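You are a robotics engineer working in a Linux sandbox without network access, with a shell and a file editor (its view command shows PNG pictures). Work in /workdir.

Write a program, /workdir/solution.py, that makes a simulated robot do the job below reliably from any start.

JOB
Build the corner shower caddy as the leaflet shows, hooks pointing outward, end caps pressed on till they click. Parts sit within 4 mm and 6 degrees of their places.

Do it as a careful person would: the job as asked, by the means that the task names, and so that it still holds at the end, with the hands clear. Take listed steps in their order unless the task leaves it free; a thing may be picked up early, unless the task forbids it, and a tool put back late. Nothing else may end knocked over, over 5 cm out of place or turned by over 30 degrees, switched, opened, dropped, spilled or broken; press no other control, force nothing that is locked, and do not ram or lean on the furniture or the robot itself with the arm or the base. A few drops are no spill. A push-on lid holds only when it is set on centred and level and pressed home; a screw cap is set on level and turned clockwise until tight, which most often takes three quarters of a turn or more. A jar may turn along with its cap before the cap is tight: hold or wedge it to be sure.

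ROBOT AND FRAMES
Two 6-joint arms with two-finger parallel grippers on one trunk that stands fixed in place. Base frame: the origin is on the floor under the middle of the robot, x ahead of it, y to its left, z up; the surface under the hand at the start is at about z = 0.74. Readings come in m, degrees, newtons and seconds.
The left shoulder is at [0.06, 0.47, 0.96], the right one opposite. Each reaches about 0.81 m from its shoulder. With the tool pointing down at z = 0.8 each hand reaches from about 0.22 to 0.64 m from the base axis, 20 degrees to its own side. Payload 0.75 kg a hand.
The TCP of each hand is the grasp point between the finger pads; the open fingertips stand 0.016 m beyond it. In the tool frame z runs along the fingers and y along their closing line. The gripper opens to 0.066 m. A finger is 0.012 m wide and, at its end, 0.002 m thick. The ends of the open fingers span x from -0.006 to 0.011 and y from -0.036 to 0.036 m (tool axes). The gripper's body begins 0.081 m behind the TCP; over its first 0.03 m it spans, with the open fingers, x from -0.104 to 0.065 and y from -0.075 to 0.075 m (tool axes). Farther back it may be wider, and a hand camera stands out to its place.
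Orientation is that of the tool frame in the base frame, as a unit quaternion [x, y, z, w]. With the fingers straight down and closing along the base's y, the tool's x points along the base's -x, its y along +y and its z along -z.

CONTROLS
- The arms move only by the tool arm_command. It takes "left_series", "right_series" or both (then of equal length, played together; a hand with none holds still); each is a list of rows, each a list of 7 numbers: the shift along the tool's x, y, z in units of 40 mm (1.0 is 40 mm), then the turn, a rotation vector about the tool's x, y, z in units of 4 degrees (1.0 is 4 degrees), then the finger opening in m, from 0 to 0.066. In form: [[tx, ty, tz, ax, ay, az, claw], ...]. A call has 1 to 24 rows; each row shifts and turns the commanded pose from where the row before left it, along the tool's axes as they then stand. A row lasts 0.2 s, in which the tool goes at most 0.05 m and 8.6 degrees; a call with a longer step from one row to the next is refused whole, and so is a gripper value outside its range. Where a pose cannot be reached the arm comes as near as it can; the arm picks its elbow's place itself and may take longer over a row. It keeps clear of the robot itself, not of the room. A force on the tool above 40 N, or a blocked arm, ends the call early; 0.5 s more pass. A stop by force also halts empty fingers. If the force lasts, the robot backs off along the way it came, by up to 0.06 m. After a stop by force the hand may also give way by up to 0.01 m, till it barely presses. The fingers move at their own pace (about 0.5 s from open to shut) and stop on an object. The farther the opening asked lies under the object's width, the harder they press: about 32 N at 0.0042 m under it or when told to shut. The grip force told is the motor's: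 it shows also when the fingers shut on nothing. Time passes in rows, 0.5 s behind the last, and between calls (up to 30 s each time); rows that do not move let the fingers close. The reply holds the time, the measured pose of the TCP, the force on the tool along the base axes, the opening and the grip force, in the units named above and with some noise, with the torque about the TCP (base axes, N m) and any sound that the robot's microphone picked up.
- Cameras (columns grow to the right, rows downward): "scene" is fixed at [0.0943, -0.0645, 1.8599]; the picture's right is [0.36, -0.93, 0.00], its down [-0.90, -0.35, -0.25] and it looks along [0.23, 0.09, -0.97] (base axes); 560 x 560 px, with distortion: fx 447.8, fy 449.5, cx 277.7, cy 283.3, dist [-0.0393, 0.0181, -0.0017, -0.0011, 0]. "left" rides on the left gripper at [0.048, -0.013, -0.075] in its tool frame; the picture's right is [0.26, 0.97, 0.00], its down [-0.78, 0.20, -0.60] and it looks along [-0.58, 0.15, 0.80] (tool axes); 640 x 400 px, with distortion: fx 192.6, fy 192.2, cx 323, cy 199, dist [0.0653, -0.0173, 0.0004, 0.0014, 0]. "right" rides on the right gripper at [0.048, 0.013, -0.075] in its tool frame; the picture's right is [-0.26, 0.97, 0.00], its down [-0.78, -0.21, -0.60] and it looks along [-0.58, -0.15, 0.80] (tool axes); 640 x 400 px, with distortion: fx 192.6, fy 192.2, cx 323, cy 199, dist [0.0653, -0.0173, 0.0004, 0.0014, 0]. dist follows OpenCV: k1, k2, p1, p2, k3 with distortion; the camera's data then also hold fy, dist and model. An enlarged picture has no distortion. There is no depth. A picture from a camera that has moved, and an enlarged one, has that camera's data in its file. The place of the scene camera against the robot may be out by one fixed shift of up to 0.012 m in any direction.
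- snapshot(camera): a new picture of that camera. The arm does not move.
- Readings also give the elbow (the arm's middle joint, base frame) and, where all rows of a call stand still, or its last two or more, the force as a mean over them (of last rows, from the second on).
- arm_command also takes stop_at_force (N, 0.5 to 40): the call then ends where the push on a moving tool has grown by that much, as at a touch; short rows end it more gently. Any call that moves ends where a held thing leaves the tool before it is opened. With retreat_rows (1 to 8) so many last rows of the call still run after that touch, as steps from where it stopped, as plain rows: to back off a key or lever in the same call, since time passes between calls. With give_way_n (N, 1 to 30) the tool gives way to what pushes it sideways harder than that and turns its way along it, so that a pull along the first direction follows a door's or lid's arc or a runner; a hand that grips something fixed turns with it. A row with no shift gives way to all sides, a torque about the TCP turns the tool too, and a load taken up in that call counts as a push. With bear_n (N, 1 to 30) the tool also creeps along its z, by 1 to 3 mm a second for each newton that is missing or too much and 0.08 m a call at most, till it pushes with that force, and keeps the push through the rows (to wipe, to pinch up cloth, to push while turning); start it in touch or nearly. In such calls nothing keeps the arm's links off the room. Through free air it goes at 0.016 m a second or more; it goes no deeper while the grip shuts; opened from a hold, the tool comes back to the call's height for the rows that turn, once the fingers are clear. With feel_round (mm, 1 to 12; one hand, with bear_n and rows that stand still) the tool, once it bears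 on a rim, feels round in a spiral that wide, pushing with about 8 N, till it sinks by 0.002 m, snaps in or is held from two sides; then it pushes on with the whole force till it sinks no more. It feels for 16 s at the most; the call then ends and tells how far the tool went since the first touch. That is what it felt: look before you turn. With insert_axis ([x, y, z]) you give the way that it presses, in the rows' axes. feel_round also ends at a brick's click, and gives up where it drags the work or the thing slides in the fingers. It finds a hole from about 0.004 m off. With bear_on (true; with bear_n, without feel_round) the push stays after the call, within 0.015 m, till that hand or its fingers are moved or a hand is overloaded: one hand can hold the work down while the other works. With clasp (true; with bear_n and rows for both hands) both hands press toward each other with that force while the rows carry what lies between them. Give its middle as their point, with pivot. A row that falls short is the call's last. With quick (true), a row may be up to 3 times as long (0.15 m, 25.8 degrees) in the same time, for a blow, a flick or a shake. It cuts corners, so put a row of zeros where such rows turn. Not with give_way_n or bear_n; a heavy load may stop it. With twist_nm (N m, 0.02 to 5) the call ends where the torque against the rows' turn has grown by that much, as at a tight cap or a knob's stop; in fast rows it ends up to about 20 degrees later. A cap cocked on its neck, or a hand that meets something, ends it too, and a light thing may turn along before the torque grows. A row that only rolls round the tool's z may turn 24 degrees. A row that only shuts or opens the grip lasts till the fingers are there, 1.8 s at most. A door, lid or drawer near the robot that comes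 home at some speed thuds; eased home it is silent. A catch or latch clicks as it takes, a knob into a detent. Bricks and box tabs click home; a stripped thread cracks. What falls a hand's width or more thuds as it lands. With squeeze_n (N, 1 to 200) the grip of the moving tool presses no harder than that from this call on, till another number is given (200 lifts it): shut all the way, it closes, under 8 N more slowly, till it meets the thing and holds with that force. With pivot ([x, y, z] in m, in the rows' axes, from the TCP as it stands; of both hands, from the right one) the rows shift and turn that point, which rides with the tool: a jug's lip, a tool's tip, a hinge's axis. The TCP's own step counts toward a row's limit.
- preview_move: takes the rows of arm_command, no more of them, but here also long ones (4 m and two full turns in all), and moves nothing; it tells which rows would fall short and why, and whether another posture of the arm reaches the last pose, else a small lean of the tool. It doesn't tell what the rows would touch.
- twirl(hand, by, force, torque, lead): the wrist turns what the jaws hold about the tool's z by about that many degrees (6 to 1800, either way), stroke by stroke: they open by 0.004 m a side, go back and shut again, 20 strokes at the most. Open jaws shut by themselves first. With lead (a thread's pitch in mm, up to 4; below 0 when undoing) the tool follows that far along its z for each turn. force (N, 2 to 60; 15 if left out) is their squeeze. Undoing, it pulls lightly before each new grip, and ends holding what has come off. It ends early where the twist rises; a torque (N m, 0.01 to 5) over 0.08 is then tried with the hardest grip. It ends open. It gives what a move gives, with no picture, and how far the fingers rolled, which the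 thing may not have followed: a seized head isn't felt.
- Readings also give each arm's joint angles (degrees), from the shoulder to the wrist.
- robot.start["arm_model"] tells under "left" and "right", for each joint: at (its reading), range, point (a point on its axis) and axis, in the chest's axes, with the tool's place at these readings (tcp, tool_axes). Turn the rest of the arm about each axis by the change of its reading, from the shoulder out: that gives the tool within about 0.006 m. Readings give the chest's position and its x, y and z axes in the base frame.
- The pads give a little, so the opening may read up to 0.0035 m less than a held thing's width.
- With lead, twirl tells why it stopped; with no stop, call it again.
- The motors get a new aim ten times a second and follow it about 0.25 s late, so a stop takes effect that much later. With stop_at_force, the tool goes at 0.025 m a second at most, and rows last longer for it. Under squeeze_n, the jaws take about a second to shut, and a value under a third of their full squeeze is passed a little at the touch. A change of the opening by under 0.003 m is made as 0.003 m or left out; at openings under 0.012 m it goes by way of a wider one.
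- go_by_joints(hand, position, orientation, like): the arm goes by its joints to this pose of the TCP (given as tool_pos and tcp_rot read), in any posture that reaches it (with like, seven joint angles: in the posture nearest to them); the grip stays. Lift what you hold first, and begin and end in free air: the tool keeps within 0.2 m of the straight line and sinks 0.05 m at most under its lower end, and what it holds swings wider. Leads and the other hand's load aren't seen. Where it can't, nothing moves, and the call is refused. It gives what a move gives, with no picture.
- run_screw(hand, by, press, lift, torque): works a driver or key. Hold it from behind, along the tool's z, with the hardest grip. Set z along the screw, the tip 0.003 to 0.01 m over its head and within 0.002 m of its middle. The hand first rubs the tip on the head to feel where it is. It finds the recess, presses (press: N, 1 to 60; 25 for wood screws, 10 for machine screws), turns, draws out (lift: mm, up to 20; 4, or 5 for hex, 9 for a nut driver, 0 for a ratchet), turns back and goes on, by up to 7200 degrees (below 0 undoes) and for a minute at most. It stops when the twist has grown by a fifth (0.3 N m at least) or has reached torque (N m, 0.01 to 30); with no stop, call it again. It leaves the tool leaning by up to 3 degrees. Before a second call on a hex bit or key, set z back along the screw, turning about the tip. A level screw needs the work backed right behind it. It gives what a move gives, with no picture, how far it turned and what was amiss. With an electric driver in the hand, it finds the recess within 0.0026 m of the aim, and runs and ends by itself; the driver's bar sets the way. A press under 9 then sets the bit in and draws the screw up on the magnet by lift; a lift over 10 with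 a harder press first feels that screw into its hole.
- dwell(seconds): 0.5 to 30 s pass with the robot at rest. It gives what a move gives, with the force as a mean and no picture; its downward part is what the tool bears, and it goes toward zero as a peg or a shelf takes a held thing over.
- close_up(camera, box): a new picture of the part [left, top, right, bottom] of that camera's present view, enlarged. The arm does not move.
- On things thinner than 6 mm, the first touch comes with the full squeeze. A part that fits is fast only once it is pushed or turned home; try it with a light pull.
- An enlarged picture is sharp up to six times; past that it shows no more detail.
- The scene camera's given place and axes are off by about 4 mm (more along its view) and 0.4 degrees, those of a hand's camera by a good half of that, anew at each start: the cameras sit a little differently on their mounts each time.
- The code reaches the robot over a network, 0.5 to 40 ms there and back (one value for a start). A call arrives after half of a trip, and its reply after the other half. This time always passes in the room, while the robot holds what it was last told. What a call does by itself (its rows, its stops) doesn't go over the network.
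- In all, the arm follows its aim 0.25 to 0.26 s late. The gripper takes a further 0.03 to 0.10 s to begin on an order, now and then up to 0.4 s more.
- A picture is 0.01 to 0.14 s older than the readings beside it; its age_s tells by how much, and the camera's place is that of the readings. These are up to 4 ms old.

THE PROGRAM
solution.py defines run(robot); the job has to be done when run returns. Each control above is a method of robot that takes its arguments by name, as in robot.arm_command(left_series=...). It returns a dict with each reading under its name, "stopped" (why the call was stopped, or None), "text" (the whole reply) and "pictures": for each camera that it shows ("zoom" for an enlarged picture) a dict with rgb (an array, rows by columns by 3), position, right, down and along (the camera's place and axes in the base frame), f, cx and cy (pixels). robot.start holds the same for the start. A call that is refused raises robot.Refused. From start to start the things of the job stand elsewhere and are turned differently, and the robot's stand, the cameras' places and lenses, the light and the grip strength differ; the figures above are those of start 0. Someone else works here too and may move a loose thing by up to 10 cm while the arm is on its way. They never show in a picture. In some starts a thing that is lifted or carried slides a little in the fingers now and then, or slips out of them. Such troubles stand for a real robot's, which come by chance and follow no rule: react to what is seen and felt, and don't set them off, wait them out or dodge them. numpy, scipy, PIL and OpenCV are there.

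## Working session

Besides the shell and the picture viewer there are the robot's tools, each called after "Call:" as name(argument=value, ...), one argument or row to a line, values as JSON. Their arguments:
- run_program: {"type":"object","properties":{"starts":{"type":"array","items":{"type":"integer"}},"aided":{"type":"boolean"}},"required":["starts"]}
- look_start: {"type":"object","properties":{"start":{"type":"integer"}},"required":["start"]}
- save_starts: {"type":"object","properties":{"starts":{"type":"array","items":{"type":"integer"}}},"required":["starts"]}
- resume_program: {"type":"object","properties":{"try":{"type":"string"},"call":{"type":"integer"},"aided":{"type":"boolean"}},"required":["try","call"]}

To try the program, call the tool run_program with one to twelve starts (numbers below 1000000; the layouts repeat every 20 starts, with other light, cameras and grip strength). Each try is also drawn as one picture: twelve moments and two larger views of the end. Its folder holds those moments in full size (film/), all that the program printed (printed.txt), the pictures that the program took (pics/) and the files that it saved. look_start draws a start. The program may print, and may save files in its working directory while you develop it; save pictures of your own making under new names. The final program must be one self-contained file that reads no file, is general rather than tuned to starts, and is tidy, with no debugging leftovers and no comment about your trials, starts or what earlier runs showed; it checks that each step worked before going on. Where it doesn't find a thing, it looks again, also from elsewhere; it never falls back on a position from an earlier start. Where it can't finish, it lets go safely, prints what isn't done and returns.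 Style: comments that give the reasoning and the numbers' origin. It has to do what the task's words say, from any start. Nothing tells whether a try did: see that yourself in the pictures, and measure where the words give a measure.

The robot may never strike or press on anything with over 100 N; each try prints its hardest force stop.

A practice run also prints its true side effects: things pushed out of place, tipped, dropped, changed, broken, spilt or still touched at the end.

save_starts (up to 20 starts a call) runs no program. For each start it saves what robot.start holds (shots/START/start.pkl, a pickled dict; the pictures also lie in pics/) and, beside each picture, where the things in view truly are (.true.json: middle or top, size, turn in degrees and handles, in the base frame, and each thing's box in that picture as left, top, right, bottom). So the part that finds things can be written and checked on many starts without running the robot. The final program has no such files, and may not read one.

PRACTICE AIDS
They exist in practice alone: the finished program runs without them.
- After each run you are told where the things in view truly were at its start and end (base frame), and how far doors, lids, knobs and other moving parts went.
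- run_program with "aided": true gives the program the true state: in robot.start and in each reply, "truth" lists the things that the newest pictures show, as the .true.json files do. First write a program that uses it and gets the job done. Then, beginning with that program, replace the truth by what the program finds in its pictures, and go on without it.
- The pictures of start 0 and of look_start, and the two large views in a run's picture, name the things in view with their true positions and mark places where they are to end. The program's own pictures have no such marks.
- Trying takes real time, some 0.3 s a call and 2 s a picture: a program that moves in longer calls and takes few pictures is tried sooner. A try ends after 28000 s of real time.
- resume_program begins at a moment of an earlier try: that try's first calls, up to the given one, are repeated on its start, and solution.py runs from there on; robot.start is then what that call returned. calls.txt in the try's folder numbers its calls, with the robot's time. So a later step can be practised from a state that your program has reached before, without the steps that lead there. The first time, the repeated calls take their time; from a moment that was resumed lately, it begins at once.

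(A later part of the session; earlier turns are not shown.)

```bash
cd /workdir && kill -- -$(cat /tmp/bash_jobs.1000/9937a176a9fc/pid); ls /tmp/seek/*/v/*wide.pkl; for d in /tmp/seek/*; do tail -2 $d/log.txt | cut -c1-200; done;  grep -E "MISHAP|DROPPING|FALLEN|CONFIRM" runs/029_start20/log.txt | tail -n +12| cut -c1-130 | uniq -f2 -c; grep -E "MISHAP|DROPPING|FALLEN|CONFIRM" runs/029_start26/log.txt | tail -5 | cut -c1-200
```

```text
/tmp/seek/029_start20/v/0192_wide.pkl
/tmp/seek/029_start20/v/0196_wide.pkl
/tmp/seek/029_start20/v/0199_wide.pkl
/tmp/seek/029_start20/v/0201_wide.pkl
/tmp/seek/029_start20/v/0205_wide.pkl
/tmp/seek/029_start20/v/0208_wide.pkl
/tmp/seek/029_start20/v/0210_wide.pkl
/tmp/seek/029_start20/v/0214_wide.pkl
/tmp/seek/029_start20/v/0218_wide.pkl
/tmp/seek/029_start21/v/0057_wide.pkl
/tmp/seek/029_start21/v/0060_wide.pkl
/tmp/seek/029_start21/v/0062_wide.pkl
/tmp/seek/029_start21/v/0065_wide.pkl
/tmp/seek/029_start23/v/0146_wide.pkl
/tmp/seek/029_start23/v/0150_wide.pkl
/tmp/seek/029_start23/v/0153_wide.pkl
/tmp/seek/029_start23/v/0156_wide.pkl
/tmp/seek/029_start23/v/0326_wide.pkl
/tmp/seek/029_start23/v/0329_wide.pkl
/tmp/seek/029_start23/v/0331_wide.pkl
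/tmp/seek/029_start23/v/0334_wide.pkl
/tmp/seek/029_start23/v/0336_wide.pkl
/tmp/seek/029_start23/v/0338_wide.pkl
/tmp/seek/029_start23/v/0341_wide.pkl
/tmp/seek/029_start23/v/0343_wide.pkl
/tmp/seek/029_start23/v/0346_wide.pkl
/tmp/seek/029_start24/v/0069_wide.pkl
/tmp/seek/029_start26/v/0324_wide.pkl
/tmp/seek/029_start26/v/0327_wide.pkl
217    8   travel left [0.2  0.06 0.95] room 25.0 via 0.97 0.97 [ -91.   35.   76.   45.  101. -126.]
218    8    match ['hook shelf', 'soap shelf'] [0.77]
 63    7   travel right [ 0.45 -0.36  0.99] room 25.0 via 1.04 1.01 [  -5.    9.  104.   50.   75. -109.]
 65    7    match ['hook shelf', 'soap shelf'] [0.81]
154    4   travel left [0.51 0.16 0.99] room 25.0 via 1.05 1.01 [-20.  53.  28. -47. 111.  94.]
156    4    match ['hook shelf', 'soap shelf'] [0.73]
 72  576   travel right [ 0.33 -0.2   1.04] room 25.0 via 0.97 1.06 [ 43.  -8. 106.   3.  64.   4.]
 72  576   travel right [ 0.34 -0.2   1.04] room 25.0 via 0.97 1.06 [ 42.  -8. 105.   3.  64.   4.]
325    2   travel right [ 0.34 -0.21  0.98] room 25.0 via 1.1 1.0 [ 62.  26.  85. -41. 108. 135.]
327    2    match ['hook shelf', 'soap shelf'] [0.81]
      1  36  141    CONFIRM brush pot 0.86 [ 0.32 -0.28  0.74] 0
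      1  39  146    CONFIRM soap 0.97 [ 0.27 -0.19  0.74] 0
      1  42  157    CONFIRM rack 0.8 [0.31 0.32 0.74] 0
      1  75  200    CONFIRM board 0.9 [ 0.26 -0.4   0.74] 0
      1 184  333 DROPPING long leg pick
      1 188  335 MISHAP the long leg has left the fingers
      1 225  398    FALLEN long leg 0.44 [0.43 0.23 0.66] 33 [ 0.01 -1.01 -0.68 -1.42 -1.12 -1.92]
      1 268  461    CONFIRM long leg 0.32 [0.72 0.12 0.74] 0
      1 305  505 MISHAP cannot find the long leg
      1 320  528    CONFIRM long leg 0.69 [0.3  0.24 0.74] 0
      1 468  709 DROPPING hook pick
      1 471  711 MISHAP the hook has left the fingers
      1 476  717 MISHAP the right arm stopped in row 23 (right hand): the arm was blocked; the commanded pose is now the measured one
      1 483  739    FALLEN hook 0.81 [ 0.25 -0.37  0.76] 89 [8.75 8.6  1.07 8.03 7.17 8.41]
      3 488  802 MISHAP there is no way to take the hook where it has to go
336  436 MISHAP the right arm stopped in row 19 (right hand): the arm was blocked; the commanded pose is now the measured one
341  441 MISHAP the right arm stopped in row 20 (right hand): the arm was blocked (forearm on something outside); the commanded pose is now the measured one
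353  475    FALLEN hook 0.91 [ 0.43 -0.43  0.8 ] 16 [ 9.96 -2.59 10.01  9.99 -3.76  9.77]
365  493 DROPPING hook pick
368  495 MISHAP the hook has left the fingers
```

```bash
cd /workdir && tail -4 runs/029_start26/log.txt | cut -c1-200; cat > dev/tmask.py <<'E'
import os,sys,pickle,glob
os.environ['OMP_NUM_THREADS']='1'
sys.path.insert(0,'/workdir/dev')
import harness,numpy as np,cv2
m=harness.load();dev=m.dev
class R: start=pickle.load(open('/workdir/shots/0/start.pkl','rb'));n=0
dev.robot=R;ims=[]
for f in sys.argv[1:]:
    st,n=f.split(':');b,(v,arm,miss,truth)=dev.unsnap(f'/tmp/seek/029_start{st}/v/{int(n):04d}_wide.pkl',R);t=miss[0]
    im=np.clip(v.rgb*(140/max(40,np.percentile(v.rgb,80))),0,255).astype('u1')
    mask=m.resemblance(b.contrast(v)[0],t.colour)>.9
    edge=cv2.dilate(mask.astype('u1'),np.ones((3,3)))-mask;im[edge>0]=(0,255,255)
    acc=m.outline(v,b.sights([v],[])[0][2],t.colour);edge=cv2.dilate(acc.astype('u1'),np.ones((3,3)))-acc;im[edge>0]=(255,0,255)
    for p in b.stray_patches(t,v): cv2.circle(im,tuple(v.pixels(m.apply(m.inv(v.T),p)).astype(int).tolist()),14,(255,0,0),1)
    im=cv2.resize(im[:210,140:500],None,fx=1.4,fy=1.4);cv2.putText(im,f+' '+t.name,(2,285),0,.5,(255,255,0));ims.append(im)
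harness.sheet(ims,'/tmp/m.jpg',3)
E
python3 dev/tmask.py 23:326 23:329 23:331 23:334 23:341 23:346 20:192 20:196 20:201 26:324 26:327 23:150
```

```text
369  497   travel left [0.34 0.33 1.03] room 25.0 via 1.12 1.05 [-27. -18. 116.  -1.  67.  -2.]
370  498   TEXT ['stops so far: 3']
370  498 PRINT Not done: hook, hook, short leg, short leg, short leg, soap shelf, end cap, end cap, end cap, soap pan, brush pot, drain grid, soap
370  498 END; waited 332.89
```

View /tmp/m.jpg

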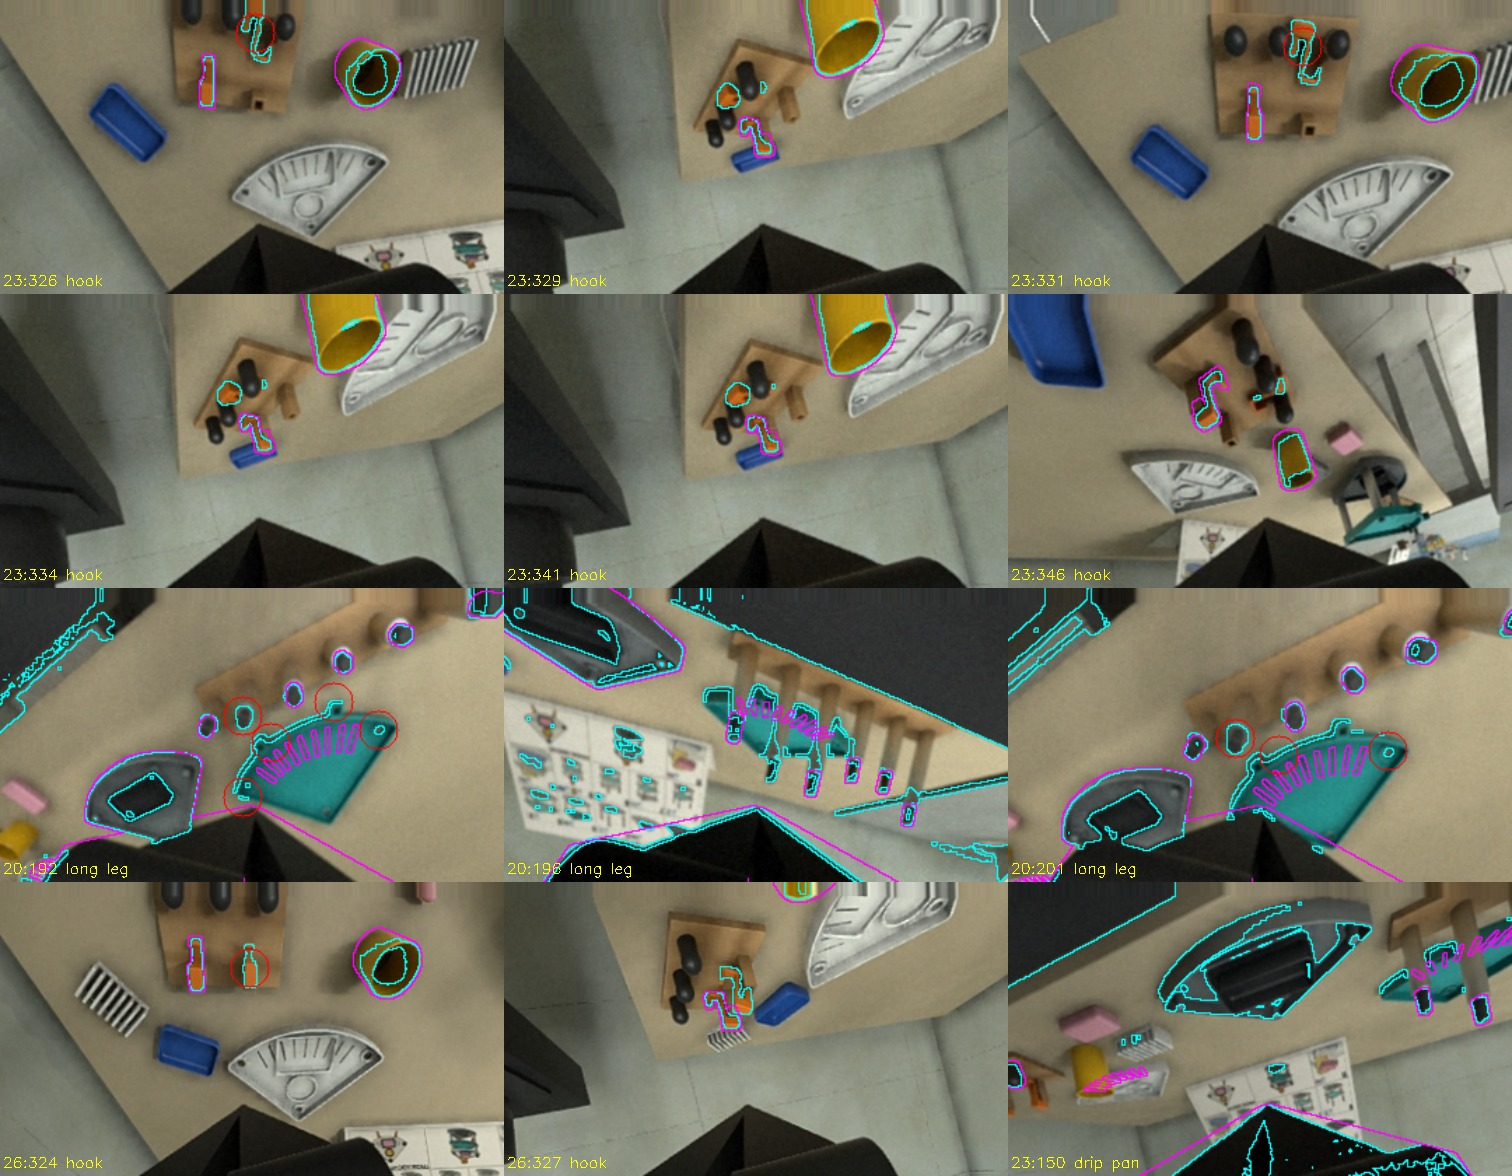

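```bash
cd /workdir && python3 - <<'E'
p='dev/s5_world.py';s=open(p).read()
def rep(a,b,n=1):
    global s
    assert s.count(a)==n,(a,s.count(a));s=s.replace(a,b)
def cut(a,z,new):
    global s
    i=s.index(a);j=s.index(z,i);s=s[:i]+new+s[j:]
rep("        self.known = self.fallen = False\n","        self.known = self.fallen = False\n        self.seats = []  # (parent, pose) where it was last taken from and was to go\n")
rep("        near, found = self.well_seen(view, PLAN), []\n","        near, found = self.well_seen(view, PLAN) & self.table_top(), []\n")
rep('''    def guesses(self, thing, view):''','''    def table_top(self):
        """The cells within the outline round all the bare table seen so far."""
        bare = cv2.morphologyEx(self.table.astype(np.uint8), cv2.MORPH_OPEN, np.ones((7, 7))) > 0
        return footprint(PLAN[bare], 10) if bare.any() else bare

    def guesses(self, thing, view):''')
rep('''        thing.fallen = thing not in (*self.holders, self.base)
''','''        thing.fallen = thing not in (*self.holders, self.base)
        thing.seats = [(parent, T) for parent, T in thing.seats if parent and length((T - thing.T)[:2, 3]) < 0.05]
''')
rep('''        for member in self.group(thing):
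            member.known = False
''','''        self.mark_known(thing, False)

    def mark_known(self, thing, known=True):
        for member in self.group(thing):
            member.known = known
''')
rep('''            if fits and self.confirm(thing, arm, view, fits):
                for member in group:
                    member.known = True
                return
''','''            if fits and self.confirm(thing, arm, view, fits):
                return self.mark_known(thing)
''')
rep('''    def stray_patches(self, thing, view):''','''    def find_in_seat(self, thing, arm):
        """A thing that slips out over a seat mostly drops into it, upright or leaning."""
        start, (parent, T) = self.estimate.save(), thing.seats.pop()
        view = self.close_up(arm, apply(T, thing.cloud), 15 + thing.height / 4)
        for doubt in (spread(1, 1.5, 1.5, 2), spread(4, 6, 5, 6), spread(3, 6, 14, 10)):
            thing.put(parent, T, doubt)
            self.match([view], self.known() + [thing], [thing], self.standing())
            dev.note('   SEAT', thing.name, self.agreement([view], [thing]), deviation(thing, thing.T, T))  #D
            dev.show([view], self.known() + [thing], self, 'seat')  #D
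            if self.agreement([view], [thing]) > 0.7:
                return self.mark_known(thing)
            self.estimate.restore(start)

    def stray_patches(self, thing, view):''')
rep('''            arm, view = self.glance(point + 0.02 * UP, *self.other_angle(arm, point, unit(point - camera[:3, 3])))
''','''            aside = min((point + [0, step, 0] for step in (0.15, -0.15)),
                        key=lambda aside: abs(aside[1]) - 3 * abs(aside[1] - camera[1, 3]))
            arm, view = self.glance(aside)
''')
rep('''middle):
                for member in self.group(thing):
                    member.known = True
                return
''','''middle):
                return self.mark_known(thing)
''')
rep('''        if agreement < 0.68:
            self.estimate.restore(start)
        return agreement >= 0.68
''','''        if agreement > 0.73:
            return True
        self.estimate.restore(start)
        return False
''')
cut("    def glance(","    def missing(",'''    def glance(self, point, tilt=None, heading=None):
        """Look at a point from a third of a metre with the nearer hand, the more slantwise the farther
        off it is. Shut fingers leave the most of the picture free. Returns the arm and its view."""
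        point = np.clip(point, [0.24, -0.56, TABLE_Z], [0.72, 0.56, TABLE_Z + 0.2])  # within both arms' reach
        arm = min(self.arms, key=lambda arm: (arm.held is not None, length(point - arm.shoulder)))
        tilt = tilt or np.clip(75 * (length((point - arm.shoulder)[:2]) - 0.25), 0, 45)
        T = aimed(point, arm.bearing(point) if heading is None else heading, tilt) @ shift(10, 0, -300)
        obstacles = self.obstacles()
        while room(obstacles, apply(T, np.r_[HAND_CLOUD, finger_cloud(0)])) < 20:
            T = lifted(T, 20)
        if length(self.other(arm).hand.T[:2, 3] - T[:2, 3]) < 0.35:
            self.retire(self.other(arm))
        self.travel(arm, T, opening=0)
        return arm, self.locate(arm)

    def scan(self, point):
        """Note where the table shows round a point, and look there for whatever is missing."""
        arm, view = self.glance(np.array(point))
        contrast, free = self.contrast(view)
        plain = free & (np.abs(contrast[..., 0]) < 0.3) & (length(contrast[..., 1:]) < 0.06)
        self.table |= (self.plan_view(view, plain, 0) > 0.7) & self.well_seen(view, PLAN)
        for thing in self.missing():
            if thing.seats and length(thing.T[:2, 3] - point[:2]) < 0.1:
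                self.find_in_seat(thing, arm)
            # The seat in the base could be taken for the drip pan itself.
            if not thing.known and (self.base.known or thing is not self.drip_pan):
                self.find(thing, arm, view)
        dev.show([view], self.known(), self, 'survey')  #D
        fallen = [thing for thing in self.missing() if thing.fallen]
        if fallen:
            self.find_fallen(min(fallen, key=lambda thing: length(thing.T[:3, 3] - point)), arm, view)

''')
rep('''        self.age()
        start = self.estimate.save()
        if landmarks and''','''        self.age()
        start = self.estimate.save()
        if landmarks and''')
rep('''            self.estimate.restore(start)
        return view
''','''            self.estimate.restore(start)
        any(t.fallen for t in self.missing()) and dev.snap(self, 'wide', (view, arm, self.missing(), dev.truth))  #D
        return view
''')
rep('''        obstacles, best = self.obstacles(other=self.other(arm)), (-np.inf, None)
''','''        if arm.ease(T) < -8:
            raise Mishap(f"the {arm.side} arm cannot reach there")
        obstacles, best = self.obstacles(other=self.other(arm)), (-np.inf, None)
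''')
rep("arm.off_stand(q))","arm.clearance(q))")
open(p,'w').write(s)
p='dev/s4_arm.py';s=open(p).read()
cut("    def off_stand(","    def ease(",'''    def clearance(self, q, opening=WIDE_OPEN):
        """The gap (mm) between the hand and the robot's stand or the room. The stand is a beam with a round
        foot for each arm, as large as preview_move has them. Beyond the ends of the table may be a wall."""
        x, y, z = apply(self.frames(q)[-1], np.r_[HAND_CLOUD, finger_cloud(opening)[::4]]).T
        feet = np.hypot(x - self.shoulder[0], np.abs(y) - abs(self.shoulder[1])) - 0.107
        return np.min([np.maximum(x - 0.174, z - 0.829), np.maximum(feet, z - 0.888), 0.7 - np.abs(y)]) / MM

''')
open(p,'w').write(s)
p='dev/s6_task.py';s=open(p).read()
rep("arm.off_stand(q, opening)","arm.clearance(q, opening)")
cut("        # Once it has fallen: by its head","    elif name == \"brush pot\":",'''        # Once it has fallen, from any side: by its head, head and pin, end to end, its shank or its crook.
        for tilt in range(0, 360, 15) if thing.fallen else ():
            found.append(Hold(shift(0, -5, 6) @ aimed((0, 0, 0), 90, tilt) @ shift(z=-2), 14, 28, 7))
            for y, z, across, width, cost in ((-5, 6, 0, 22, 7), (0, -1.3, 90, 26.6, 9), (-13.5, -10.7, 90, 45.5, 8),
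                                              (-13.5, -22, 0, 4.6, 12), (-22.4, -27, 0, 22.5, 11)):
                found.extend(Hold(shift(x, y, z) @ turn("x", across) @ turn("y", tilt), width, width + 12, cost)
                             for x in (-5, 5))
''')
rep('''        arm.set_fingers(0)
        dev.note('  width\'''','''        thing.seats = [(thing.parent, thing.T)]
        arm.set_fingers(0)
        dev.note('  width\'''')
rep('''        bench.travel(arm, arm.tool_for(lifted(place.T @ turned, hanging + 20)))
''','''        thing.seats[1:] = [(place.on and place.on.thing, place.T @ turned)]
        bench.travel(arm, arm.tool_for(lifted(place.T @ turned, hanging + 20)))
''')
rep('''            plan = self.choose(thing, thing.T, lifted(place.T, place.drop), bench.arms)
            if not plan:
''','''            if place.holds_well(thing):  # it has slipped out right into its place
                self.watch()
                place.take(thing, thing not in bench.caps)
                return self.check(place)
            plan = self.choose(thing, thing.T, lifted(place.T, place.drop), bench.arms)
            if not plan:
''')
rep("        place.thing, place.done = thing, arm.snaps > 0 or thing not in bench.caps\n","        place.take(thing, arm.snaps > 0 or thing not in bench.caps)\n")
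rep("            self.site.thing, self.site.done = base, True\n","            self.site.take(base, True)\n")
rep('''        return pose(play / 2) @ support @ self.local
''','''        return pose(play / 2) @ support @ self.local

    def take(self, thing, done):
        self.thing, self.done = thing, done

    def holds_well(self, thing):
        """Well within the job's 4 mm and 6 degrees. A shelf that leans is cocked; a hook leans by 4 degrees of itself."""
        return np.all(deviation(thing, thing.T, self.T) < [2.5, 3, 2 if "shelf" in thing.name else 5.3, 5])
''')
rep('''"""See that a thing sits right. Hooks lean by 4 degrees of themselves."""''','''"""See that a thing sits right."""''')
rep("if not thing.known or np.any(off > [2.5, 3, 2 if thing in bench.trays else 5.3, 5]):","if not (thing.known and place.holds_well(thing)):")
rep('''    def review(self):
        """Look the caddy over from both sides, and look closer at what seems to have left its place."""
        bench = self.bench
        dev.note('REVIEW')  #D
        for arm in self.from_the_middle():
            self.stand_by(arm, np.mean([thing.T[:3, 3] for thing in bench.group(bench.base)], 0) + 0.03 * UP)
''','''    def watch(self):
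        """Turn both hands' cameras on the caddy."""
        middle = np.mean([thing.T[:3, 3] for thing in self.bench.group(self.bench.base)], 0)
        for arm in self.from_the_middle():
            self.stand_by(arm, middle + 0.03 * UP)

    def review(self):
        """Look the caddy over from both sides, and look closer at what seems to have left its place."""
        bench = self.bench
        dev.note('REVIEW')  #D
        self.watch()
''')
rep('''            for arm in sorted(bench.arms, key=lambda arm: length(arm.shoulder - thing.T[:3, 3])):
''','''            for arm in sorted(arms, key=lambda arm: length(arm.shoulder - thing.T[:3, 3])):
''')
rep('''        aims = [(rest, goal) for rest in rests]
''','''        arms = [arm for arm in bench.arms if self.choose(thing, thing.T, thing.T, [arm])]
        aims = [(rest, goal) for rest in rests]
''')
rep('''        raise Mishap(f"there is no way to take the {thing.name} where it has to go")''','''        if thing.fallen:
            bench.lose(thing)  # it may not lie as it seemed to
        raise Mishap(f"there is no way to take the {thing.name} where it has to go")''')
open(p,'w').write(s)
E
cat > /tmp/tg.py <<'E'
import os,sys,pickle,glob
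os.environ['OMP_NUM_THREADS']='1'
sys.path.insert(0,'/workdir/dev')
import harness,numpy as np,cv2
m=harness.load();dev=m.dev
class R: start=pickle.load(open('/workdir/shots/0/start.pkl','rb'));n=0
dev.robot=R
for f in ('21:57','21:62','21:65','24:69'):
    st,n=f.split(':');b,(v,arm,miss,truth)=dev.unsnap(f'/tmp/seek/029_start{st}/v/{int(n):04d}_wide.pkl',R);b.guesses(miss[0],v)
for sh in (-20,10,30):
    T=m.shift(sh,0,-300);print(sh,v.pixels(m.apply(m.inv(T@m.inv(arm.hand.T)@arm.camera.T),[[0,0,0],[.1,0,0],[-.1,0,0]])))
E
python3 /tmp/tg.py | cut -c1-220
```

```text
  0    1   guesses drain grid 0.49057606 [(array([ 0.45, -0.16]), [12, 156, 48, 96]), (array([0.29, 0.1 ]), [96])]
  0    2   guesses drain grid 0.43494144 [(array([ 0.45, -0.16]), [12, 156, 48, 96]), (array([0.28, 0.04]), [36])]
  0    2   guesses drain grid 0.45125225 [(array([ 0.44, -0.14]), [12, 156, 48, 84, 120])]
  0    3   guesses drain grid 0.4402651 [(array([ 0.35, -0.12]), [0, 144, 36, 84]), (array([0.28, 0.11]), [96])]
-20 [[318.87  76.19]
 [298.89  -9.25]
 [332.66 135.17]]
10 [[323.51  96.04]
 [305.77  20.15]
 [336.   149.46]]
30 [[326.34 108.16]
 [309.89  37.78]
 [338.07 158.31]]
```

```bash
cd /workdir && ls && ls dev && wc -l dev/s*.py && cat build.py && cat dev/patch.py
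```

```text
build.py
data
dev
lg.sh
mont.py
pics
replay.py
runs
shots
solution.py
start0
tab.py
P.json
__pycache__
ba.py
cal.py
ex.py
frozen.py
harness.py
hookfit.py
hyper.py
kin_tmp.py
kinfit.py
lay.py
mock.py
old_vision.py
oldfix.py
patch.py
patch_drops.py
patch_preview.py
plot.py
pshapes.py
rect.py
resume.txt
s1_geom.py
s2_parts.py
s3_vision.py
s4_arm.py
s5_world.py
s6_task.py
seq.py
slips.py
t_arm.py
t_arm2.py
tcal.py
tdrop.py
tlook.py
tmask.py
tseek.py
why.py
wrapper.py
   185 dev/s1_geom.py
   151 dev/s2_parts.py
   354 dev/s3_vision.py
   193 dev/s4_arm.py
   586 dev/s5_world.py
   648 dev/s6_task.py
    24 dev/seq.py
    11 dev/slips.py
  2152 total
import sys;sys.path.insert(0,'/workdir/dev')
import harness
text=harness.source()
if sys.argv[1:]==['final']:
    text=''.join(l for l in text.splitlines(True) if not l.rstrip().endswith('#D'))
    assert 'dev.' not in text
    compile(text,'solution.py','exec');open('/workdir/solution.py','w').write(text)
else:
    compile(text,'x','exec');open('/workdir/dev/frozen.py','w').write(text);open('/workdir/solution.py','w').write(open('/workdir/dev/wrapper.py').read())
PLANS={20:[('long leg','pick'),('hook','pick'),('brush pot','hover'),('soap','hover')],
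21:[('drip pan','hover'),('hook','hover'),('short leg','hover'),('drain grid','hover')],
22:[('long leg','hover'),('hook shelf','hover'),('end cap','hover'),('soap pan','hover')],
23:[('hook','pick'),('short leg','pick'),('soap shelf','hover'),('brush pot','pick')],
24:[('hook','hover'),('end cap','pick'),('cap','weak')],
26:[('hook','pick'),('hook','pick'),('cap','weak'),('drain grid','pick')]}
todo=list(PLANS[START]);_deliver,_travel,_press=Handler.deliver,Bench.travel,Handler.press
def drop(arm,when):
    if arm.held and (arm.held.name,when) in todo and getattr(arm,'delivering',0):
        todo.remove((arm.held.name,when));dev.note('DROPPING',arm.held.name,when)
        h=arm.held;arm.held=None;arm.set_fingers(arm.width+7);arm.set_fingers(arm.opening)
        if h.name.endswith('leg') or h.name=='brush pot': arm.slide(lifted(arm.hand.T,50))
        arm.held=h;arm.set_fingers(0)
def deliver(self,arm,place):
    arm.delivering=bool(place.on)
    try: return _deliver(self,arm,place)
    finally: arm.delivering=False
def travel(self,arm,*a,**k):
    drop(arm,'pick');_travel(self,arm,*a,**k);drop(arm,'hover')
def press(self,arm,forces):
    if arm.held and ('cap','weak') in todo: dev.note('DROPPING weak press');return
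    _press(self,arm,forces)
Handler.deliver,Bench.travel,Handler.press=deliver,travel,press
```

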